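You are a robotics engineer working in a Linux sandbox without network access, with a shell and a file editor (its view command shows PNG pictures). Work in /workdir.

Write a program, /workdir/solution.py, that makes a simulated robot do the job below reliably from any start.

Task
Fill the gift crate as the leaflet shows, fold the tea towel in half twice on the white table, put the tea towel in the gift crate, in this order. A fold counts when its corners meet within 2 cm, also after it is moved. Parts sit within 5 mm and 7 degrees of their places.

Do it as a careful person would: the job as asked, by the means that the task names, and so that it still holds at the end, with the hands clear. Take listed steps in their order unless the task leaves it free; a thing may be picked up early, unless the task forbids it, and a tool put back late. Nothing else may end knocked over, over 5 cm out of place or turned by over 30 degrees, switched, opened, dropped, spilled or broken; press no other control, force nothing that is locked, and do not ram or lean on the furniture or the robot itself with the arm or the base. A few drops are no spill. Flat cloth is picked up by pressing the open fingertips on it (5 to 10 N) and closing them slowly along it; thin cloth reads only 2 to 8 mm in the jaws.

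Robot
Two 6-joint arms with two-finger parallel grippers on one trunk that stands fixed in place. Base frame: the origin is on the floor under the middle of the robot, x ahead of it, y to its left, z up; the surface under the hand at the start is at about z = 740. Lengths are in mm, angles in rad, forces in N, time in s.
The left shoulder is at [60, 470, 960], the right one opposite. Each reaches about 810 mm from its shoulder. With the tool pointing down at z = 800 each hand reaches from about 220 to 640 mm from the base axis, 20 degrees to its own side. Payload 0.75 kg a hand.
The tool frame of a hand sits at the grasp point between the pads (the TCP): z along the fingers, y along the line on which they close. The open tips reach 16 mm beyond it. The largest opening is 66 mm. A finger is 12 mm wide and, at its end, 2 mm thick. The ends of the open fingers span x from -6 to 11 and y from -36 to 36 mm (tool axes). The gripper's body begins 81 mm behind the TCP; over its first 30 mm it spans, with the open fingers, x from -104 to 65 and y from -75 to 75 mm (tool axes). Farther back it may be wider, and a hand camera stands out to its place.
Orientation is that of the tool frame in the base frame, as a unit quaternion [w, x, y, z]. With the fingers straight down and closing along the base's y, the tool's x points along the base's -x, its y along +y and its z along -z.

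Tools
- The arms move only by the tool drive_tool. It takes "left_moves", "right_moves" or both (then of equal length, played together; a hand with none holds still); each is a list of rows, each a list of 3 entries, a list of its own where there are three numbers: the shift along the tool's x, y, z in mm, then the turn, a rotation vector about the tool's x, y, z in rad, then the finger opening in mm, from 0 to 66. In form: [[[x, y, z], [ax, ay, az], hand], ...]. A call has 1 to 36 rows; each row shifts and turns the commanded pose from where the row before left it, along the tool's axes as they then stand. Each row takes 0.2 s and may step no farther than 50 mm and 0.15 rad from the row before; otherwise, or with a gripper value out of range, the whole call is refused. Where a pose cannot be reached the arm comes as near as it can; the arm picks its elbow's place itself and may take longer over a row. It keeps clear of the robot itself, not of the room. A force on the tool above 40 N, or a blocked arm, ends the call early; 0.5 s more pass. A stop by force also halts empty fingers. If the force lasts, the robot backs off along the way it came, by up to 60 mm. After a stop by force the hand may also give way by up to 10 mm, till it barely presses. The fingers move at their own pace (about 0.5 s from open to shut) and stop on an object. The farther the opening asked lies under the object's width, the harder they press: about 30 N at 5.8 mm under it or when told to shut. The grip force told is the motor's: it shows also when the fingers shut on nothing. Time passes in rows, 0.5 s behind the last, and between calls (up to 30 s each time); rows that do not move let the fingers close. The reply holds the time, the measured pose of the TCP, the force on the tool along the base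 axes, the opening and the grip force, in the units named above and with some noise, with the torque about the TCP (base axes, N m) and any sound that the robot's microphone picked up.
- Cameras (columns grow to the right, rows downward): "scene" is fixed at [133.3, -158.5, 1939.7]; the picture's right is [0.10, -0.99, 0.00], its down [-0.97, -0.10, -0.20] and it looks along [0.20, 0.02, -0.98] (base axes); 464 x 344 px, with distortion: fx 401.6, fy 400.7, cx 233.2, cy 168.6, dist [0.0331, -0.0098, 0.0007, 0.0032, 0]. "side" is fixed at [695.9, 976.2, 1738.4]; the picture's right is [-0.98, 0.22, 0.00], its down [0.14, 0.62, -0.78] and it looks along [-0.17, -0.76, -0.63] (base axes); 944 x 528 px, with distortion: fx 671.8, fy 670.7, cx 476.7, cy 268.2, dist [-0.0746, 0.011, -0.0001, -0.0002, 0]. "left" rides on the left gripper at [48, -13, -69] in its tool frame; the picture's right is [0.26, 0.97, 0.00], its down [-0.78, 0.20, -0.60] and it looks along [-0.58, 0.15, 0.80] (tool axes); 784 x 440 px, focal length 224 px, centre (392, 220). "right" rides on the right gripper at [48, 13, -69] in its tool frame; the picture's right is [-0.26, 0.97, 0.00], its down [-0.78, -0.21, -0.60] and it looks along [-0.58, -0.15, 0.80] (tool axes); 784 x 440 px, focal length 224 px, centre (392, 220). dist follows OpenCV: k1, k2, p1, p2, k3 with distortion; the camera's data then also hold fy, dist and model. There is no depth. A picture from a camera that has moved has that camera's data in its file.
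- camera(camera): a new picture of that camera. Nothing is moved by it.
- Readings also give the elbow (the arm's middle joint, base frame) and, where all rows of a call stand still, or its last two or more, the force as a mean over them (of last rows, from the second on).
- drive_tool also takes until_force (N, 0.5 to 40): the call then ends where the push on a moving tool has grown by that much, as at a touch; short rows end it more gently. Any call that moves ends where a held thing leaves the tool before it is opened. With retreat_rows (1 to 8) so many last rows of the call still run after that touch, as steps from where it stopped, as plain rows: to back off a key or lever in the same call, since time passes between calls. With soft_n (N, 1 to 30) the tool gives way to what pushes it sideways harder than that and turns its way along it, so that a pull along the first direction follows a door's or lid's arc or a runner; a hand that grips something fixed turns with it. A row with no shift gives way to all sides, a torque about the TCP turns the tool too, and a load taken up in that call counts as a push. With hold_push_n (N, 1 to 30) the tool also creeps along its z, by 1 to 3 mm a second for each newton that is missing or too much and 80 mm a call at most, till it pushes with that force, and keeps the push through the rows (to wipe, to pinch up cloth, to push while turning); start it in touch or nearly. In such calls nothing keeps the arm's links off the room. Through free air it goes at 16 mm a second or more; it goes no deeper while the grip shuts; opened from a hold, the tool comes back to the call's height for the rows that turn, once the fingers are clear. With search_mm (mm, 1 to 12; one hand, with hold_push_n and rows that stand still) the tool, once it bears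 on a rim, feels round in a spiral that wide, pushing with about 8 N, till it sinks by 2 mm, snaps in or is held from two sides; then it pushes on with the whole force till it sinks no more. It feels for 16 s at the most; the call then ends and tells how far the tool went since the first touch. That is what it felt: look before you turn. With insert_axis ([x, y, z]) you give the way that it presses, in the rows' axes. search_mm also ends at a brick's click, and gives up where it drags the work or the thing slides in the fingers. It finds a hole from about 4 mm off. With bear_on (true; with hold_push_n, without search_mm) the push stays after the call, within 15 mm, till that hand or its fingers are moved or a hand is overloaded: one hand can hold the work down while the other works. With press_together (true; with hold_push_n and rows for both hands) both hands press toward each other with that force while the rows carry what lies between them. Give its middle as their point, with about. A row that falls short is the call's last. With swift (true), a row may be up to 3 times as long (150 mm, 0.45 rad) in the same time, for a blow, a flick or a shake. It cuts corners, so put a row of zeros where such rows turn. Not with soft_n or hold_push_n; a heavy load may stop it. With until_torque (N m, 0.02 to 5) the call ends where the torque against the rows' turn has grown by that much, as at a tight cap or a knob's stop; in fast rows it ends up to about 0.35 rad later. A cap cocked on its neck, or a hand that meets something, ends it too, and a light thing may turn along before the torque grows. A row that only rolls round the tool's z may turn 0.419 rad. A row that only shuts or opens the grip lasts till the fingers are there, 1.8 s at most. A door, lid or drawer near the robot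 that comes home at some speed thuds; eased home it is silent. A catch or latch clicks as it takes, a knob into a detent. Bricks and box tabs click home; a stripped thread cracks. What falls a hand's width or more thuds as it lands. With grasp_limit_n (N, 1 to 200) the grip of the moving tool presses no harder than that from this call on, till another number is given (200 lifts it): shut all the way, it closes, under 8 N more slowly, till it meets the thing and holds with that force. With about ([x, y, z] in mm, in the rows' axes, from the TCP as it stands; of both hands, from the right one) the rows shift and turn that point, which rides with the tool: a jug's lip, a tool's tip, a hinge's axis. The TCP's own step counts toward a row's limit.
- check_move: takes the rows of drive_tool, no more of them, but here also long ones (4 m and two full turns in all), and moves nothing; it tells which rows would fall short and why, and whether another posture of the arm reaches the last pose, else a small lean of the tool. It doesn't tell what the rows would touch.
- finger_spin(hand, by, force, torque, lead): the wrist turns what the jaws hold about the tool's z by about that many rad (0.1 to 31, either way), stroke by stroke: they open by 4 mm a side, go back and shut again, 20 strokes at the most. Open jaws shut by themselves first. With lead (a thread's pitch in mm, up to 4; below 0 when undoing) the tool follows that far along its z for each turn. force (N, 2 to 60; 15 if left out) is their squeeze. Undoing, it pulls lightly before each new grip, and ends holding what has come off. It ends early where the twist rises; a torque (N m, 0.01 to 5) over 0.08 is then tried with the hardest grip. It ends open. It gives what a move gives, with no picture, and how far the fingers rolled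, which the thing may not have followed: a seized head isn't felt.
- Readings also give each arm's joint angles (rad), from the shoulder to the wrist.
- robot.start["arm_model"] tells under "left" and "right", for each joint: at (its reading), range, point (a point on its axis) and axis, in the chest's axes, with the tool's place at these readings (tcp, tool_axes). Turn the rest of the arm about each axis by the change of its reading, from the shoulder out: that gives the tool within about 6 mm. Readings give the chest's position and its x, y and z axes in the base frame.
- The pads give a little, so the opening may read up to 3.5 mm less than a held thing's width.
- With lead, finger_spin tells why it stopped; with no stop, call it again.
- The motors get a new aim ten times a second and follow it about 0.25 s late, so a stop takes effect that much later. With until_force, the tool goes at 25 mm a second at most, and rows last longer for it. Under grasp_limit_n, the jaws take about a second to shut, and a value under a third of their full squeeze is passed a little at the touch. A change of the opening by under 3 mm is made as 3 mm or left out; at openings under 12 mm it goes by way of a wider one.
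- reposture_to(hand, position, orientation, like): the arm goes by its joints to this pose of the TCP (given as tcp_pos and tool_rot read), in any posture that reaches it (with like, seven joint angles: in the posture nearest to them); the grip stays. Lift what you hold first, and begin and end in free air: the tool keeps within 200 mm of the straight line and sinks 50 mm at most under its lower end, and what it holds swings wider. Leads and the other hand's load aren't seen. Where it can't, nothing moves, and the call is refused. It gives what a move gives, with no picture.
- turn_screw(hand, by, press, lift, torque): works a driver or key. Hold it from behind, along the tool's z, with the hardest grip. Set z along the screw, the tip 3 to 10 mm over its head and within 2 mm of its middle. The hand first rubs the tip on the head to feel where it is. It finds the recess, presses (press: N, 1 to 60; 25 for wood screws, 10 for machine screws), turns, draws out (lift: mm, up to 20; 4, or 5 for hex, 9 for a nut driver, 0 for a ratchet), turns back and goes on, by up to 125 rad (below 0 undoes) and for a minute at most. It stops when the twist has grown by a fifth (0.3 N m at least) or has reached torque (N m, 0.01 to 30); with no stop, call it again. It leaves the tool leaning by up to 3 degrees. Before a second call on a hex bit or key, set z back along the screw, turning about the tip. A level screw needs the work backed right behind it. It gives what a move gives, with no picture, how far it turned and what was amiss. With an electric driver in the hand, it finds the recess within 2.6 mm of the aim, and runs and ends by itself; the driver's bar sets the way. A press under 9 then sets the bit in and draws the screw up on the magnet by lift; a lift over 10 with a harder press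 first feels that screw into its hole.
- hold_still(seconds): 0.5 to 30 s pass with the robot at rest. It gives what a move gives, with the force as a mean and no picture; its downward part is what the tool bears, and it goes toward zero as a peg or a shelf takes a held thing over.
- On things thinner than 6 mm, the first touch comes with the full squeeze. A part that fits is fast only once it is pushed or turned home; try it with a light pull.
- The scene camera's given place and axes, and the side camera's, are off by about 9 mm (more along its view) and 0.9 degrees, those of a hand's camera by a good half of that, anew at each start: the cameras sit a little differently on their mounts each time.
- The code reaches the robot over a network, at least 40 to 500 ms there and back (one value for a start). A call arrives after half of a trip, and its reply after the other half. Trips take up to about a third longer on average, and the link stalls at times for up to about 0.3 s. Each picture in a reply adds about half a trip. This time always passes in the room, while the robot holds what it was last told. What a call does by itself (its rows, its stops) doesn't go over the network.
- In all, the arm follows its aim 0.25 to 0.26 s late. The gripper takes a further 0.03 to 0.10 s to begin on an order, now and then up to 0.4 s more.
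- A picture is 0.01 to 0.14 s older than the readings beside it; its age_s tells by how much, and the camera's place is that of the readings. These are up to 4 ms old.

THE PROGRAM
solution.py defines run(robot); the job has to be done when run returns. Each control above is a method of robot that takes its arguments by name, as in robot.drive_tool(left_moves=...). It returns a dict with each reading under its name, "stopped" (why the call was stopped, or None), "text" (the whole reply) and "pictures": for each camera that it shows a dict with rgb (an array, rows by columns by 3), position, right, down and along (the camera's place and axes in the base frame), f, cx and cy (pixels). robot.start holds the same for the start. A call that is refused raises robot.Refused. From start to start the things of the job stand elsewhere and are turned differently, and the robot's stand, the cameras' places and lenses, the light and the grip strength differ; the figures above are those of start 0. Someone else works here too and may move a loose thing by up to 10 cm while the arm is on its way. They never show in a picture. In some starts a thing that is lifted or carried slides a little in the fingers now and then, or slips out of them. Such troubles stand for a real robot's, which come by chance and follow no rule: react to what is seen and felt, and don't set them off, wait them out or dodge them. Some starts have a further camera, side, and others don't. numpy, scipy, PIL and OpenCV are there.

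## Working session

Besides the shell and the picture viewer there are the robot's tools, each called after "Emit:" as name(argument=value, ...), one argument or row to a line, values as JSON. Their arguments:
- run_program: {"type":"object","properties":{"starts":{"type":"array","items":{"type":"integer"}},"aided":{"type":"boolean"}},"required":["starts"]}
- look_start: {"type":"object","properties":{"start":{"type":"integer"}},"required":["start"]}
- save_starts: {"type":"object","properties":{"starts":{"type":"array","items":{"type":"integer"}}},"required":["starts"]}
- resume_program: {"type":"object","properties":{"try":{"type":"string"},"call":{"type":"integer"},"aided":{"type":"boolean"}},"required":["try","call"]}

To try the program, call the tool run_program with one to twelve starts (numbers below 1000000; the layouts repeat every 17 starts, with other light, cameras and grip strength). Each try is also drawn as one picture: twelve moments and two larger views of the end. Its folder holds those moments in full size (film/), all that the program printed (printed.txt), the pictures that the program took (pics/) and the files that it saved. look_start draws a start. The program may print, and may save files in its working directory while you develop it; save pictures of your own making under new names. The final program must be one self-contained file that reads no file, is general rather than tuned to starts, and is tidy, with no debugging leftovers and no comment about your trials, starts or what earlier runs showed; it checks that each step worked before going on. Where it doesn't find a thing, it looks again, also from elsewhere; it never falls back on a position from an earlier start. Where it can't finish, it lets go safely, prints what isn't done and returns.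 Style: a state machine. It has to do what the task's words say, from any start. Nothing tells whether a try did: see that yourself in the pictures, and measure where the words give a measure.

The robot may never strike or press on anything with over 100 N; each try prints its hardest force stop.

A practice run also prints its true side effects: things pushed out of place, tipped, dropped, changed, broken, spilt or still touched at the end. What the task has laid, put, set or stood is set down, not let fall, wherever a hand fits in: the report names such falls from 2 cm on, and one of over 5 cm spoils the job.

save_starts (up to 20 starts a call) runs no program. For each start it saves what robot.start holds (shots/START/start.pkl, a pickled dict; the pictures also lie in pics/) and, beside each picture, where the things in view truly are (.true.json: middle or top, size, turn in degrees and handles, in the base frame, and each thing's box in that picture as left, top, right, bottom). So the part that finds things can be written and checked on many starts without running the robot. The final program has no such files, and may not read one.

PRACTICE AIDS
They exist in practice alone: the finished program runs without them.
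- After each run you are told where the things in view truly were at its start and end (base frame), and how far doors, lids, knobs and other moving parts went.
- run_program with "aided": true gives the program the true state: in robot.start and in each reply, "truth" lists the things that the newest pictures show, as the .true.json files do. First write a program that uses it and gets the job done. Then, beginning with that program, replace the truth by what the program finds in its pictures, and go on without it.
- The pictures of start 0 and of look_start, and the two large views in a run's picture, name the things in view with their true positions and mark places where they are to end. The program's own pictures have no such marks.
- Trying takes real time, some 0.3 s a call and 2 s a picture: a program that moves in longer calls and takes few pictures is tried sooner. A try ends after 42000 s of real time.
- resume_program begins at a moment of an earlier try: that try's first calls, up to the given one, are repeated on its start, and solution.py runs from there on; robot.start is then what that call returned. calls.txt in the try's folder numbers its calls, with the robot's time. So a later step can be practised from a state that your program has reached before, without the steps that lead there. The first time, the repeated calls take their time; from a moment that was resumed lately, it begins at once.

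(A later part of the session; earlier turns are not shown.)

Emit:
run_program(
  starts=[176,193,210,227,244,261,278,295,312,329,346,363],
  aided=true,
)

```text
start 176: the program ran to its end; ended at 535 s after 347 calls; force stops 0; side effects: tea towel is still touched; picture: runs/053_start176/film.png
truly, at the start (base frame, mm): gift crate middle [618.0, -385.0, 760.0], turned -56.0 degrees; crate divider middle [406.0, 348.0, 767.0], turned 161.0 degrees; rhubarb sauce jar middle [390.0, -142.0, 768.0], turned -9.0 degrees; chia jam jar middle [606.0, 75.0, 768.0], turned -43.0 degrees; maple syrup jar middle [626.0, -142.0, 768.0], turned -131.0 degrees; chutney jar middle [513.0, -124.0, 768.0], turned 68.0 degrees; jam spoon middle [646.0, 442.0, 804.0], turned -105.0 degrees; syrup dipper middle [632.0, 388.0, 800.0], turned -105.0 degrees; tea towel middle [456.0, 157.0, 759.0], its own corners [[571.0, 124.0, 741.0], [517.0, 190.0, 741.0], [313.0, 144.0, 741.0], [440.0, 207.0, 782.0]], 19% lying open; white table top [580.0, 50.0, 740.0], turned 90.0 degrees; gift crate top [592.0, -402.0, 746.0], turned 124.0 degrees; slotted block middle [406.0, 348.0, 749.0], turned -109.0 degrees
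truly, at the end (base frame, mm): gift crate middle [618.0, -385.0, 760.0], turned -56.0 degrees; crate divider middle [406.0, 348.0, 767.0], turned 161.0 degrees; rhubarb sauce jar middle [390.0, -142.0, 768.0], turned -9.0 degrees; chia jam jar middle [606.0, 75.0, 768.0], turned -43.0 degrees; maple syrup jar middle [626.0, -142.0, 768.0], turned -131.0 degrees; chutney jar middle [513.0, -124.0, 768.0], turned 68.0 degrees; jam spoon middle [646.0, 442.0, 804.0], turned -105.0 degrees; syrup dipper middle [632.0, 388.0, 800.0], turned -105.0 degrees; tea towel middle [493.0, 18.0, 815.0], its own corners [[377.0, -122.0, 781.0], [338.0, 133.0, 751.0], [519.0, 166.0, 931.0], [523.0, -111.0, 914.0]], 47% lying open; white table top [580.0, 50.0, 740.0], turned 90.0 degrees; gift crate top [592.0, -402.0, 746.0], turned 124.0 degrees; gift crate leaflet middle [786.0, 121.0, 873.0], turned -90.0 degrees; slotted block middle [406.0, 348.0, 749.0], turned -109.0 degrees; spoon holder middle [639.0, 415.0, 760.0], turned -105.0 degrees
began 22:48:16
Stopped, because in step SPREAD the hands cannot get there. Not done: the divider is not in its place; the red jar is not in its place; the purple jar is not in its place; the yellow jar is not in its place; the green jar is not in its place; the spoon is not in its place; the dipper is not in its place; the towel is not folded and in the crate.
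ended 23:32:24 real 2648 cpu 25 sim 535.1

start 193: the program ran to its end; ended at 394 s after 240 calls; force stops 0; side effects: none; picture: runs/053_start193/film.png
truly, at the start (base frame, mm): gift crate middle [618.0, -385.0, 760.0], turned -56.0 degrees; crate divider middle [406.0, 348.0, 767.0], turned 161.0 degrees; rhubarb sauce jar middle [390.0, -142.0, 768.0], turned -9.0 degrees; chia jam jar middle [606.0, 75.0, 768.0], turned -43.0 degrees; maple syrup jar middle [626.0, -142.0, 768.0], turned -131.0 degrees; chutney jar middle [513.0, -124.0, 768.0], turned 68.0 degrees; jam spoon middle [646.0, 442.0, 804.0], turned -105.0 degrees; syrup dipper middle [632.0, 388.0, 800.0], turned -105.0 degrees; tea towel middle [456.0, 157.0, 759.0], its own corners [[571.0, 124.0, 741.0], [517.0, 190.0, 741.0], [313.0, 144.0, 741.0], [440.0, 207.0, 782.0]], 19% lying open; white table top [580.0, 50.0, 740.0], turned 90.0 degrees; gift crate top [592.0, -402.0, 746.0], turned 124.0 degrees; slotted block middle [406.0, 348.0, 749.0], turned -109.0 degrees
truly, at the end (base frame, mm): gift crate middle [618.0, -385.0, 760.0], turned -56.0 degrees; crate divider middle [406.0, 348.0, 767.0], turned 161.0 degrees; rhubarb sauce jar middle [390.0, -142.0, 768.0], turned -9.0 degrees; chia jam jar middle [606.0, 75.0, 768.0], turned -43.0 degrees; maple syrup jar middle [626.0, -142.0, 768.0], turned -131.0 degrees; chutney jar middle [513.0, -124.0, 768.0], turned 68.0 degrees; jam spoon middle [646.0, 442.0, 804.0], turned -105.0 degrees; syrup dipper middle [632.0, 388.0, 800.0], turned -105.0 degrees; tea towel middle [390.0, 30.0, 759.0], its own corners [[321.0, -77.0, 741.0], [297.0, 4.0, 743.0], [417.0, -12.0, 746.0], [479.0, -8.0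, 741.0]], 20% lying open; white table top [580.0, 50.0, 740.0], turned 90.0 degrees; gift crate top [592.0, -402.0, 746.0], turned 124.0 degrees; slotted block middle [406.0, 348.0, 749.0], turned -109.0 degrees
began 22:48:47
Stopped, because in step TAKE_DIAGONAL the hands cannot get there. Not done: the divider is not in its place; the red jar is not in its place; the purple jar is not in its place; the yellow jar is not in its place; the green jar is not in its place; the spoon is not in its place; the dipper is not in its place; the towel is not folded and in the crate.
ended 23:22:10 real 2004 cpu 18 sim 393.5

start 210: the program ran to its end; ended at 308 s after 179 calls; force stops 0; side effects: none; picture: runs/053_start210/film.png
truly, at the start (base frame, mm): gift crate middle [618.0, -385.0, 760.0], turned -56.0 degrees; crate divider middle [406.0, 348.0, 767.0], turned 161.0 degrees; rhubarb sauce jar middle [390.0, -142.0, 768.0], turned -9.0 degrees; chia jam jar middle [606.0, 75.0, 768.0], turned -43.0 degrees; maple syrup jar middle [626.0, -142.0, 768.0], turned -131.0 degrees; chutney jar middle [513.0, -124.0, 768.0], turned 68.0 degrees; jam spoon middle [646.0, 442.0, 804.0], turned -105.0 degrees; syrup dipper middle [632.0, 388.0, 800.0], turned -105.0 degrees; tea towel middle [456.0, 157.0, 759.0], its own corners [[571.0, 124.0, 741.0], [517.0, 190.0, 741.0], [313.0, 144.0, 741.0], [440.0, 207.0, 782.0]], 19% lying open; white table top [580.0, 50.0, 740.0], turned 90.0 degrees; gift crate top [592.0, -402.0, 746.0], turned 124.0 degrees; slotted block middle [406.0, 348.0, 749.0], turned -109.0 degrees
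truly, at the end (base frame, mm): gift crate middle [618.0, -385.0, 760.0], turned -56.0 degrees; crate divider middle [406.0, 348.0, 767.0], turned 161.0 degrees; rhubarb sauce jar middle [390.0, -142.0, 768.0], turned -9.0 degrees; chia jam jar middle [606.0, 75.0, 768.0], turned -43.0 degrees; maple syrup jar middle [626.0, -142.0, 768.0], turned -131.0 degrees; chutney jar middle [513.0, -124.0, 768.0], turned 68.0 degrees; jam spoon middle [646.0, 442.0, 804.0], turned -105.0 degrees; syrup dipper middle [632.0, 388.0, 800.0], turned -105.0 degrees; tea towel middle [404.0, -20.0, 755.0], its own corners [[439.0, -167.0, 757.0], [467.0, 68.0, 748.0], [339.0, 82.0, 741.0], [312.0, -101.0, 747.0]], 28% lying open; white table top [580.0, 50.0, 740.0], turned 90.0 degrees; gift crate top [592.0, -402.0, 746.0], turned 124.0 degrees; slotted block middle [406.0, 348.0, 749.0], turned -109.0 degrees
began 22:48:48
Stopped, because in step SPREAD the hands cannot get there. Not done: the divider is not in its place; the red jar is not in its place; the purple jar is not in its place; the yellow jar is not in its place; the green jar is not in its place; the spoon is not in its place; the dipper is not in its place; the towel is not folded and in the crate.
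ended 23:19:41 real 1853 cpu 16 sim 308.1

start 227: the program ran to its end; ended at 695 s after 426 calls; force stops 0; side effects: tea towel is still touched; picture: runs/053_start227/film.png
truly, at the start (base frame, mm): gift crate middle [618.0, -385.0, 760.0], turned -56.0 degrees; crate divider middle [406.0, 348.0, 767.0], turned 161.0 degrees; rhubarb sauce jar middle [390.0, -142.0, 768.0], turned -9.0 degrees; chia jam jar middle [606.0, 75.0, 768.0], turned -43.0 degrees; maple syrup jar middle [626.0, -142.0, 768.0], turned -131.0 degrees; chutney jar middle [513.0, -124.0, 768.0], turned 68.0 degrees; jam spoon middle [646.0, 442.0, 804.0], turned -105.0 degrees; syrup dipper middle [632.0, 388.0, 800.0], turned -105.0 degrees; tea towel middle [456.0, 157.0, 759.0], its own corners [[571.0, 124.0, 741.0], [517.0, 190.0, 741.0], [313.0, 144.0, 741.0], [440.0, 207.0, 782.0]], 19% lying open; white table top [580.0, 50.0, 740.0], turned 90.0 degrees; gift crate top [592.0, -402.0, 746.0], turned 124.0 degrees; slotted block middle [406.0, 348.0, 749.0], turned -109.0 degrees
truly, at the end (base frame, mm): gift crate middle [618.0, -385.0, 760.0], turned -56.0 degrees; crate divider middle [406.0, 348.0, 767.0], turned 161.0 degrees; rhubarb sauce jar middle [390.0, -142.0, 768.0], turned -9.0 degrees; chia jam jar middle [606.0, 75.0, 768.0], turned -43.0 degrees; maple syrup jar middle [626.0, -142.0, 768.0], turned -131.0 degrees; chutney jar middle [513.0, -124.0, 768.0], turned 68.0 degrees; jam spoon middle [646.0, 442.0, 804.0], turned -105.0 degrees; syrup dipper middle [632.0, 388.0, 800.0], turned -105.0 degrees; tea towel middle [515.0, 23.0, 838.0], its own corners [[504.0, -108.0, 931.0], [498.0, 165.0, 926.0], [399.0, 107.0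, 741.0], [462.0, 32.0, 741.0]], 23% lying open; white table top [580.0, 50.0, 740.0], turned 90.0 degrees; gift crate top [592.0, -402.0, 746.0], turned 124.0 degrees; gift crate leaflet middle [786.0, 121.0, 873.0], turned -90.0 degrees; slotted block middle [406.0, 348.0, 749.0], turned -109.0 degrees; spoon holder middle [639.0, 415.0, 760.0], turned -105.0 degrees
began 22:48:16
Stopped, because in step SPREAD it does not lie flat. Not done: the divider is not in its place; the red jar is not in its place; the purple jar is not in its place; the yellow jar is not in its place; the green jar is not in its place; the spoon is not in its place; the dipper is not in its place; the towel is not folded and in the crate.
ended 23:47:58 real 3582 cpu 28 sim 695.4

start 244: the program ran to its end; ended at 496 s after 290 calls; force stops 0; side effects: tea towel is still touched; picture: runs/053_start244/film.png
truly, at the start (base frame, mm): gift crate middle [618.0, -385.0, 760.0], turned -56.0 degrees; crate divider middle [406.0, 348.0, 767.0], turned 161.0 degrees; rhubarb sauce jar middle [390.0, -142.0, 768.0], turned -9.0 degrees; chia jam jar middle [606.0, 75.0, 768.0], turned -43.0 degrees; maple syrup jar middle [626.0, -142.0, 768.0], turned -131.0 degrees; chutney jar middle [513.0, -124.0, 768.0], turned 68.0 degrees; jam spoon middle [646.0, 442.0, 804.0], turned -105.0 degrees; syrup dipper middle [632.0, 388.0, 800.0], turned -105.0 degrees; tea towel middle [456.0, 157.0, 759.0], its own corners [[571.0, 124.0, 741.0], [517.0, 190.0, 741.0], [313.0, 144.0, 741.0], [440.0, 207.0, 782.0]], 19% lying open; white table top [580.0, 50.0, 740.0], turned 90.0 degrees; gift crate top [593.0, -402.0, 746.0], turned 124.0 degrees; slotted block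 middle [406.0, 348.0, 749.0], turned -109.0 degrees
truly, at the end (base frame, mm): gift crate middle [618.0, -385.0, 760.0], turned -56.0 degrees; crate divider middle [406.0, 348.0, 767.0], turned 161.0 degrees; rhubarb sauce jar middle [390.0, -142.0, 768.0], turned -9.0 degrees; chia jam jar middle [606.0, 75.0, 768.0], turned -43.0 degrees; maple syrup jar middle [626.0, -142.0, 768.0], turned -131.0 degrees; chutney jar middle [513.0, -124.0, 768.0], turned 68.0 degrees; jam spoon middle [646.0, 442.0, 804.0], turned -105.0 degrees; syrup dipper middle [632.0, 388.0, 800.0], turned -105.0 degrees; tea towel middle [340.0, -653.0, 818.0], its own corners [[224.0, -692.0, 987.0], [271.0, -708.0, 743.0], [453.0, -492.0, 741.0], [458.0, -727.0, 741.0]], 29% lying open; white table top [580.0, 50.0, 740.0], turned 90.0 degrees; gift crate top [593.0, -402.0, 746.0], turned 124.0 degrees; slotted block middle [406.0, 348.0, 749.0], turned -109.0 degrees
began 22:48:15
Stopped, because in step TAKE_DIAGONAL the hands cannot get there. Not done: the divider is not in its place; the red jar is not in its place; the purple jar is not in its place; the yellow jar is not in its place; the green jar is not in its place; the spoon is not in its place; the dipper is not in its place; the towel is not folded and in the crate.
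ended 23:29:54 real 2499 cpu 21 sim 495.4

start 261: the program ran to its end; ended at 460 s after 245 calls; force stops 0; side effects: tea towel is still touched; picture: runs/053_start261/film.png
truly, at the start (base frame, mm): gift crate middle [618.0, -385.0, 760.0], turned -56.0 degrees; crate divider middle [406.0, 348.0, 767.0], turned 161.0 degrees; rhubarb sauce jar middle [390.0, -142.0, 768.0], turned -9.0 degrees; chia jam jar middle [606.0, 75.0, 768.0], turned -43.0 degrees; maple syrup jar middle [626.0, -142.0, 768.0], turned -131.0 degrees; chutney jar middle [513.0, -124.0, 768.0], turned 68.0 degrees; jam spoon middle [646.0, 442.0, 804.0], turned -105.0 degrees; syrup dipper middle [632.0, 388.0, 800.0], turned -105.0 degrees; tea towel middle [456.0, 157.0, 759.0], its own corners [[571.0, 124.0, 741.0], [517.0, 190.0, 741.0], [313.0, 144.0, 741.0], [440.0, 207.0, 782.0]], 19% lying open; white table top [580.0, 50.0, 740.0], turned 90.0 degrees; gift crate top [592.0, -402.0, 746.0], turned 124.0 degrees; slotted block middle [406.0, 348.0, 749.0], turned -109.0 degrees
truly, at the end (base frame, mm): gift crate middle [618.0, -385.0, 760.0], turned -56.0 degrees; crate divider middle [406.0, 348.0, 767.0], turned 161.0 degrees; rhubarb sauce jar middle [390.0, -142.0, 768.0], turned -9.0 degrees; chia jam jar middle [606.0, 75.0, 768.0], turned -43.0 degrees; maple syrup jar middle [626.0, -142.0, 768.0], turned -131.0 degrees; chutney jar middle [513.0, -124.0, 768.0], turned 68.0 degrees; jam spoon middle [646.0, 442.0, 804.0], turned -105.0 degrees; syrup dipper middle [632.0, 388.0, 800.0], turned -105.0 degrees; tea towel middle [477.0, 21.0, 817.0], its own corners [[489.0, -122.0, 936.0], [498.0, 152.0, 935.0], [336.0, 167.0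, 748.0], [348.0, -126.0, 742.0]], 47% lying open; white table top [580.0, 50.0, 740.0], turned 90.0 degrees; gift crate top [592.0, -402.0, 746.0], turned 124.0 degrees; gift crate leaflet middle [786.0, 121.0, 873.0], turned -90.0 degrees; slotted block middle [406.0, 348.0, 749.0], turned -109.0 degrees; spoon holder middle [639.0, 415.0, 760.0], turned -105.0 degrees
began 22:48:15
Stopped, because in step SPREAD the hands cannot get there. Not done: the divider is not in its place; the red jar is not in its place; the purple jar is not in its place; the yellow jar is not in its place; the green jar is not in its place; the spoon is not in its place; the dipper is not in its place; the towel is not folded and in the crate.
ended 23:27:58 real 2383 cpu 19 sim 460.2

start 278: the program ran to its end; ended at 493 s after 258 calls; force stops 0; side effects: tea towel is still touched; picture: runs/053_start278/film.png
truly, at the start (base frame, mm): gift crate middle [618.0, -385.0, 760.0], turned -56.0 degrees; crate divider middle [406.0, 348.0, 767.0], turned 161.0 degrees; rhubarb sauce jar middle [390.0, -142.0, 768.0], turned -9.0 degrees; chia jam jar middle [606.0, 75.0, 768.0], turned -43.0 degrees; maple syrup jar middle [626.0, -142.0, 768.0], turned -131.0 degrees; chutney jar middle [513.0, -124.0, 768.0], turned 68.0 degrees; jam spoon middle [646.0, 442.0, 804.0], turned -105.0 degrees; syrup dipper middle [632.0, 388.0, 800.0], turned -105.0 degrees; tea towel middle [456.0, 157.0, 759.0], its own corners [[571.0, 124.0, 741.0], [517.0, 190.0, 741.0], [313.0, 144.0, 741.0], [440.0, 207.0, 782.0]], 19% lying open; white table top [580.0, 50.0, 740.0], turned 90.0 degrees; gift crate top [592.0, -402.0, 746.0], turned 124.0 degrees; slotted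 block middle [406.0, 348.0, 749.0], turned -109.0 degrees
truly, at the end (base frame, mm): gift crate middle [618.0, -385.0, 760.0], turned -56.0 degrees; crate divider middle [406.0, 348.0, 767.0], turned 161.0 degrees; rhubarb sauce jar middle [390.0, -142.0, 768.0], turned -9.0 degrees; chia jam jar middle [606.0, 75.0, 768.0], turned -43.0 degrees; maple syrup jar middle [626.0, -142.0, 768.0], turned -131.0 degrees; chutney jar middle [513.0, -124.0, 768.0], turned 68.0 degrees; jam spoon middle [646.0, 442.0, 804.0], turned -105.0 degrees; syrup dipper middle [632.0, 388.0, 800.0], turned -105.0 degrees; tea towel middle [498.0, 22.0, 806.0], its own corners [[580.0, -99.0, 913.0], [570.0, 131.0, 892.0], [327.0, 166.0, 741.0], [328.0, -124.0, 745.0]], 63% lying open; white table top [580.0, 50.0, 740.0], turned 90.0 degrees; gift crate top [592.0, -402.0, 746.0], turned 124.0 degrees; gift crate leaflet middle [786.0, 121.0, 873.0], turned -90.0 degrees; slotted block middle [406.0, 348.0, 749.0], turned -109.0 degrees; spoon holder middle [639.0, 415.0, 760.0], turned -105.0 degrees
began 22:48:15
The crate is filled, and the folded towel lies in it.
ended 23:30:16 real 2521 cpu 20 sim 490.0

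start 295: the program ran to its end; ended at 576 s after 275 calls; force stops 0; side effects: tea towel is still touched; picture: runs/053_start295/film.png
truly, at the start (base frame, mm): gift crate middle [618.0, -385.0, 760.0], turned -56.0 degrees; crate divider middle [406.0, 348.0, 767.0], turned 161.0 degrees; rhubarb sauce jar middle [390.0, -142.0, 768.0], turned -9.0 degrees; chia jam jar middle [606.0, 75.0, 768.0], turned -43.0 degrees; maple syrup jar middle [626.0, -142.0, 768.0], turned -131.0 degrees; chutney jar middle [513.0, -124.0, 768.0], turned 68.0 degrees; jam spoon middle [646.0, 442.0, 804.0], turned -105.0 degrees; syrup dipper middle [632.0, 388.0, 800.0], turned -105.0 degrees; tea towel middle [456.0, 157.0, 759.0], its own corners [[571.0, 124.0, 741.0], [517.0, 190.0, 741.0], [313.0, 144.0, 741.0], [440.0, 207.0, 782.0]], 19% lying open; white table top [580.0, 50.0, 740.0], turned 90.0 degrees; gift crate top [592.0, -402.0, 746.0], turned 124.0 degrees; slotted block middle [406.0, 348.0, 749.0], turned -109.0 degrees
truly, at the end (base frame, mm): gift crate middle [618.0, -385.0, 760.0], turned -56.0 degrees; crate divider middle [406.0, 348.0, 767.0], turned 161.0 degrees; rhubarb sauce jar middle [390.0, -142.0, 768.0], turned -9.0 degrees; chia jam jar middle [606.0, 75.0, 768.0], turned -43.0 degrees; maple syrup jar middle [626.0, -142.0, 768.0], turned -131.0 degrees; chutney jar middle [513.0, -124.0, 768.0], turned 68.0 degrees; jam spoon middle [646.0, 442.0, 804.0], turned -105.0 degrees; syrup dipper middle [632.0, 388.0, 800.0], turned -105.0 degrees; tea towel middle [475.0, 16.0, 814.0], its own corners [[518.0, 163.0, 937.0], [506.0, -127.0, 938.0], [339.0, -138.0, 747.0], [329.0, 154.0, 745.0]], 48% lying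 open; white table top [580.0, 50.0, 740.0], turned 90.0 degrees; gift crate top [592.0, -402.0, 746.0], turned 124.0 degrees; gift crate leaflet middle [786.0, 121.0, 873.0], turned -90.0 degrees; slotted block middle [406.0, 348.0, 749.0], turned -109.0 degrees; spoon holder middle [639.0, 415.0, 760.0], turned -105.0 degrees
truly, parts that move: light switch rocker turns from -7 (shut) to 7 (open) degrees: 7 at the start, 7 to 7 on the way, 7 at the end
began 22:48:44
Stopped, because in step SPREAD the hands cannot get there. Not done: the divider is not in its place; the red jar is not in its place; the purple jar is not in its place; the yellow jar is not in its place; the green jar is not in its place; the spoon is not in its place; the dipper is not in its place; the towel is not folded and in the crate.
ended 23:33:06 real 2662 cpu 20 sim 575.5

start 312: the program ran to its end; ended at 594 s after 310 calls; force stops 0; side effects: tea towel is still touched; picture: runs/053_start312/film.png
truly, at the start (base frame, mm): gift crate middle [618.0, -385.0, 760.0], turned -56.0 degrees; crate divider middle [406.0, 348.0, 767.0], turned 161.0 degrees; rhubarb sauce jar middle [390.0, -142.0, 768.0], turned -9.0 degrees; chia jam jar middle [606.0, 75.0, 768.0], turned -43.0 degrees; maple syrup jar middle [626.0, -142.0, 768.0], turned -131.0 degrees; chutney jar middle [513.0, -124.0, 768.0], turned 68.0 degrees; jam spoon middle [646.0, 442.0, 804.0], turned -105.0 degrees; syrup dipper middle [632.0, 388.0, 800.0], turned -105.0 degrees; tea towel middle [456.0, 157.0, 759.0], its own corners [[571.0, 124.0, 741.0], [517.0, 190.0, 741.0], [313.0, 144.0, 741.0], [440.0, 207.0, 782.0]], 19% lying open; white table top [580.0, 50.0, 740.0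], turned 90.0 degrees; gift crate top [593.0, -402.0, 746.0], turned 124.0 degrees; slotted block middle [406.0, 348.0, 749.0], turned -109.0 degrees
truly, at the end (base frame, mm): gift crate middle [618.0, -385.0, 760.0], turned -56.0 degrees; crate divider middle [407.0, 352.0, 767.0], turned 164.0 degrees; rhubarb sauce jar middle [390.0, -142.0, 768.0], turned -9.0 degrees; chia jam jar middle [606.0, 75.0, 768.0], turned -43.0 degrees; maple syrup jar middle [626.0, -142.0, 768.0], turned -131.0 degrees; chutney jar middle [513.0, -124.0, 768.0], turned 68.0 degrees; jam spoon middle [646.0, 442.0, 804.0], turned -105.0 degrees; syrup dipper middle [632.0, 388.0, 800.0], turned -105.0 degrees; tea towel middle [531.0, 184.0, 778.0], its own corners [[506.0, 167.0, 768.0], [520.0, 133.0, 917.0], [351.0, 304.0, 741.0], [572.0, 110.0, 741.0]], 32% lying open; white table top [580.0, 50.0, 740.0], turned 90.0 degrees; gift crate top [593.0, -402.0, 746.0], turned 124.0 degrees; gift crate leaflet middle [786.0, 121.0, 873.0], turned -90.0 degrees; slotted block middle [406.0, 349.0, 749.0], turned -106.0 degrees; spoon holder middle [639.0, 415.0, 760.0], turned -105.0 degrees
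began 22:48:48
Stopped, because in step SPREAD the hands cannot get there. Not done: the divider is not in its place; the red jar is not in its place; the purple jar is not in its place; the yellow jar is not in its place; the green jar is not in its place; the spoon is not in its place; the dipper is not in its place; the towel is not folded and in the crate.
ended 23:34:07 real 2719 cpu 23 sim 593.9

start 329: the program ran to its end; ended at 685 s after 344 calls; force stops 0; side effects: tea towel is still touched; picture: runs/053_start329/film.png
truly, at the start (base frame, mm): gift crate middle [618.0, -385.0, 760.0], turned -56.0 degrees; crate divider middle [406.0, 348.0, 767.0], turned 161.0 degrees; rhubarb sauce jar middle [390.0, -142.0, 768.0], turned -9.0 degrees; chia jam jar middle [606.0, 75.0, 768.0], turned -43.0 degrees; maple syrup jar middle [626.0, -142.0, 768.0], turned -131.0 degrees; chutney jar middle [513.0, -124.0, 768.0], turned 68.0 degrees; jam spoon middle [646.0, 442.0, 804.0], turned -105.0 degrees; syrup dipper middle [632.0, 388.0, 800.0], turned -105.0 degrees; tea towel middle [456.0, 157.0, 759.0], its own corners [[571.0, 124.0, 741.0], [517.0, 190.0, 741.0], [313.0, 144.0, 741.0], [440.0, 207.0, 782.0]], 19% lying open; white table top [580.0, 50.0, 740.0], turned 90.0 degrees; gift crate top [592.0, -402.0, 746.0], turned 124.0 degrees; slotted block middle [406.0, 348.0, 749.0], turned -109.0 degrees
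truly, at the end (base frame, mm): gift crate middle [618.0, -385.0, 760.0], turned -56.0 degrees; crate divider middle [406.0, 348.0, 767.0], turned 161.0 degrees; rhubarb sauce jar middle [390.0, -142.0, 768.0], turned -9.0 degrees; chia jam jar middle [606.0, 75.0, 768.0], turned -43.0 degrees; maple syrup jar middle [626.0, -142.0, 768.0], turned -131.0 degrees; chutney jar middle [513.0, -124.0, 768.0], turned 68.0 degrees; jam spoon middle [646.0, 442.0, 804.0], turned -105.0 degrees; syrup dipper middle [632.0, 388.0, 800.0], turned -105.0 degrees; tea towel middle [469.0, 32.0, 806.0], its own corners [[515.0, -121.0, 920.0], [496.0, 140.0, 942.0], [317.0, 181.0, 742.0], [323.0, -110.0, 741.0]], 51% lying open; white table top [580.0, 50.0, 740.0], turned 90.0 degrees; gift crate top [592.0, -402.0, 746.0], turned 124.0 degrees; gift crate leaflet middle [786.0, 121.0, 873.0], turned -90.0 degrees; slotted block middle [406.0, 348.0, 749.0], turned -109.0 degrees; spoon holder middle [639.0, 415.0, 760.0], turned -105.0 degrees
began 22:48:47
Stopped, because in step SPREAD the hands cannot get there. Not done: the divider is not in its place; the red jar is not in its place; the purple jar is not in its place; the yellow jar is not in its place; the green jar is not in its place; the spoon is not in its place; the dipper is not in its place; the towel is not folded and in the crate.
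ended 23:46:13 real 3446 cpu 25 sim 685.1

start 346: the program ran to its end; ended at 471 s after 249 calls; force stops 0; side effects: tea towel is still touched; picture: runs/053_start346/film.png
truly, at the start (base frame, mm): gift crate middle [618.0, -385.0, 760.0], turned -56.0 degrees; crate divider middle [406.0, 348.0, 767.0], turned 161.0 degrees; rhubarb sauce jar middle [390.0, -142.0, 768.0], turned -9.0 degrees; chia jam jar middle [606.0, 75.0, 768.0], turned -43.0 degrees; maple syrup jar middle [626.0, -142.0, 768.0], turned -131.0 degrees; chutney jar middle [513.0, -124.0, 768.0], turned 68.0 degrees; jam spoon middle [646.0, 442.0, 804.0], turned -105.0 degrees; syrup dipper middle [632.0, 388.0, 800.0], turned -105.0 degrees; tea towel middle [456.0, 157.0, 759.0], its own corners [[571.0, 124.0, 741.0], [517.0, 190.0, 741.0], [313.0, 144.0, 741.0], [440.0, 207.0, 782.0]], 19% lying open; white table top [580.0, 50.0, 740.0], turned 90.0 degrees; gift crate top [592.0, -402.0, 746.0], turned 124.0 degrees; slotted block middle [406.0, 348.0, 749.0], turned -109.0 degrees
truly, at the end (base frame, mm): gift crate middle [618.0, -385.0, 760.0], turned -56.0 degrees; crate divider middle [406.0, 348.0, 767.0], turned 161.0 degrees; rhubarb sauce jar middle [390.0, -142.0, 768.0], turned -9.0 degrees; chia jam jar middle [606.0, 75.0, 768.0], turned -43.0 degrees; maple syrup jar middle [626.0, -142.0, 768.0], turned -131.0 degrees; chutney jar middle [513.0, -124.0, 768.0], turned 68.0 degrees; jam spoon middle [646.0, 442.0, 804.0], turned -105.0 degrees; syrup dipper middle [632.0, 388.0, 800.0], turned -105.0 degrees; tea towel middle [483.0, 17.0, 799.0], its own corners [[585.0, -108.0, 896.0], [571.0, 138.0, 898.0], [308.0, 163.0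, 741.0], [307.0, -128.0, 741.0]], 67% lying open; white table top [580.0, 50.0, 740.0], turned 90.0 degrees; gift crate top [592.0, -402.0, 746.0], turned 124.0 degrees; gift crate leaflet middle [786.0, 121.0, 873.0], turned -90.0 degrees; slotted block middle [406.0, 348.0, 749.0], turned -109.0 degrees; spoon holder middle [639.0, 415.0, 760.0], turned -105.0 degrees
began 22:48:48
The crate is filled, and the folded towel lies in it.
ended 23:29:36 real 2448 cpu 19 sim 469.2

start 363: the program ran to its end; ended at 414 s after 237 calls; force stops 0; side effects: none; picture: runs/053_start363/film.png
truly, at the start (base frame, mm): gift crate middle [618.0, -385.0, 760.0], turned -56.0 degrees; crate divider middle [406.0, 348.0, 767.0], turned 161.0 degrees; rhubarb sauce jar middle [390.0, -142.0, 768.0], turned -9.0 degrees; chia jam jar middle [606.0, 75.0, 768.0], turned -43.0 degrees; maple syrup jar middle [626.0, -142.0, 768.0], turned -131.0 degrees; chutney jar middle [513.0, -124.0, 768.0], turned 68.0 degrees; jam spoon middle [646.0, 442.0, 804.0], turned -105.0 degrees; syrup dipper middle [632.0, 388.0, 800.0], turned -105.0 degrees; tea towel middle [456.0, 157.0, 759.0], its own corners [[571.0, 124.0, 741.0], [517.0, 190.0, 741.0], [313.0, 144.0, 741.0], [440.0, 207.0, 782.0]], 19% lying open; white table top [580.0, 50.0, 740.0], turned 90.0 degrees; gift crate top [592.0, -402.0, 746.0], turned 124.0 degrees; slotted block middle [406.0, 348.0, 749.0], turned -109.0 degrees
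truly, at the end (base frame, mm): gift crate middle [618.0, -385.0, 760.0], turned -56.0 degrees; crate divider middle [406.0, 348.0, 767.0], turned 161.0 degrees; rhubarb sauce jar middle [390.0, -142.0, 768.0], turned -9.0 degrees; chia jam jar middle [606.0, 75.0, 768.0], turned -43.0 degrees; maple syrup jar middle [626.0, -142.0, 768.0], turned -131.0 degrees; chutney jar middle [513.0, -124.0, 768.0], turned 68.0 degrees; jam spoon middle [646.0, 442.0, 804.0], turned -105.0 degrees; syrup dipper middle [632.0, 388.0, 800.0], turned -105.0 degrees; tea towel middle [414.0, -15.0, 758.0], its own corners [[468.0, -32.0, 741.0], [515.0, 67.0, 741.0], [326.0, 98.0, 741.0], [355.0, -57.0, 743.0]], 28% lying open; white table top [580.0, 50.0, 740.0], turned 90.0 degrees; gift crate top [592.0, -402.0, 746.0], turned 124.0 degrees; slotted block middle [406.0, 348.0, 749.0], turned -109.0 degrees
began 22:48:16
Stopped, because in step SPREAD the hands cannot get there. Not done: the divider is not in its place; the red jar is not in its place; the purple jar is not in its place; the yellow jar is not in its place; the green jar is not in its place; the spoon is not in its place; the dipper is not in its place; the towel is not folded and in the crate.
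ended 23:23:05 real 2089 cpu 19 sim 413.5
```

```bash
cd /workdir && for s in 176 193 210 227 244 261 278 295 312 329 346 363; do echo "== $s"; grep -E 'VARIANT|outline|attitudes|SPINE|EDGE|HUNG|TOUCH|LAID|OPENED|DONE|direct only|rouble|cannot' runs/053_start$s/dbg.txt | sed -E 's/\[ *-?[0-9]+\. +-?[0-9]+\. +-?[0-9]+\. *\] ?//g' | cut -c1-220; done
```

```text
== 176
[58 75s] == TAKE_EDGE
[100 144s] == TAKE_EDGE
[125 189s] TROUBLE SPREAD the hands cannot get there
[194 285s] == TAKE_EDGE
[240 362s] == TAKE_EDGE
[266 413s] TROUBLE SPREAD the hands cannot get there
[318 484s] == TAKE_EDGE
[343 533s] TROUBLE SPREAD the hands cannot get there
== 193
[64 89s] == TAKE_EDGE
[104 155s] == TAKE_EDGE
[129 211s] TROUBLE SPREAD the hands cannot get there
[184 288s] == TAKE_EDGE
[208 334s] TROUBLE SPREAD the hands cannot get there
[232 378s] TROUBLE TAKE_DIAGONAL the hands cannot get there
== 210
[64 93s] == TAKE_EDGE
[89 145s] TROUBLE SPREAD the hands cannot get there
[148 245s] == TAKE_EDGE
[173 296s] TROUBLE SPREAD the hands cannot get there
== 227
[63 87s] == TAKE_EDGE
[89 140s] TROUBLE SPREAD the hands cannot get there
[126 200s] == TAKE_EDGE
[183 298s] TROUBLE TAKE_DIAGONAL the hands cannot get there
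[254 395s] == TAKE_EDGE
[307 476s] == TAKE_EDGE
[352 559s] == TAKE_EDGE
[398 643s] == TAKE_EDGE
== 244
[54 82s] == TAKE_EDGE
[100 162s] == TAKE_EDGE
[125 218s] TROUBLE SPREAD the hands cannot get there
[239 398s] == TAKE_EDGE
[263 448s] TROUBLE SPREAD the hands cannot get there
[286 491s] TROUBLE TAKE_DIAGONAL the hands cannot get there
== 261
[55 92s] == TAKE_EDGE
[79 148s] TROUBLE SPREAD the hands cannot get there
[133 245s] == TAKE_EDGE
[158 303s] TROUBLE SPREAD the hands cannot get there
[216 399s] == TAKE_EDGE
[241 456s] TROUBLE SPREAD the hands cannot get there
== 278
[54 94s] == TAKE_EDGE
[78 150s] TROUBLE SPREAD the hands cannot get there
[133 250s] == TAKE_EDGE
[186 346s] == TAKE_EDGE
[231 437s] == TAKE_EDGE
[255 490s] TROUBLE SPREAD the hands cannot get there
== 295
[55 104s] == TAKE_EDGE
[80 165s] TROUBLE SPREAD the hands cannot get there
[123 254s] == TAKE_EDGE
[148 316s] TROUBLE SPREAD the hands cannot get there
[207 428s] == TAKE_EDGE
[245 508s] == TAKE_EDGE
[271 570s] TROUBLE SPREAD the hands cannot get there
== 312
[55 90s] == TAKE_EDGE
[80 148s] TROUBLE SPREAD the hands cannot get there
[157 284s] == TAKE_EDGE
[202 377s] == TAKE_EDGE
[227 434s] TROUBLE SPREAD the hands cannot get there
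[282 538s] == TAKE_EDGE
[306 590s] TROUBLE SPREAD the hands cannot get there
== 329
[64 116s] == TAKE_EDGE
[89 176s] TROUBLE SPREAD the hands cannot get there
[146 284s] == TAKE_EDGE
[171 343s] TROUBLE SPREAD the hands cannot get there
[232 455s] == TAKE_EDGE
[269 529s] == TAKE_EDGE
[315 620s] == TAKE_EDGE
[340 681s] TROUBLE SPREAD the hands cannot get there
== 346
[55 87s] == TAKE_EDGE
[78 143s] TROUBLE SPREAD the hands cannot get there
[131 238s] == TAKE_EDGE
[168 311s] == TAKE_EDGE
[222 413s] == TAKE_EDGE
[246 469s] TROUBLE SPREAD the hands cannot get there
== 363
[53 77s] == TAKE_EDGE
[77 129s] TROUBLE SPREAD the hands cannot get there
[110 184s] == TAKE_EDGE
[135 238s] TROUBLE SPREAD the hands cannot get there
[207 348s] == TAKE_EDGE
[231 396s] TROUBLE SPREAD the hands cannot get there
```

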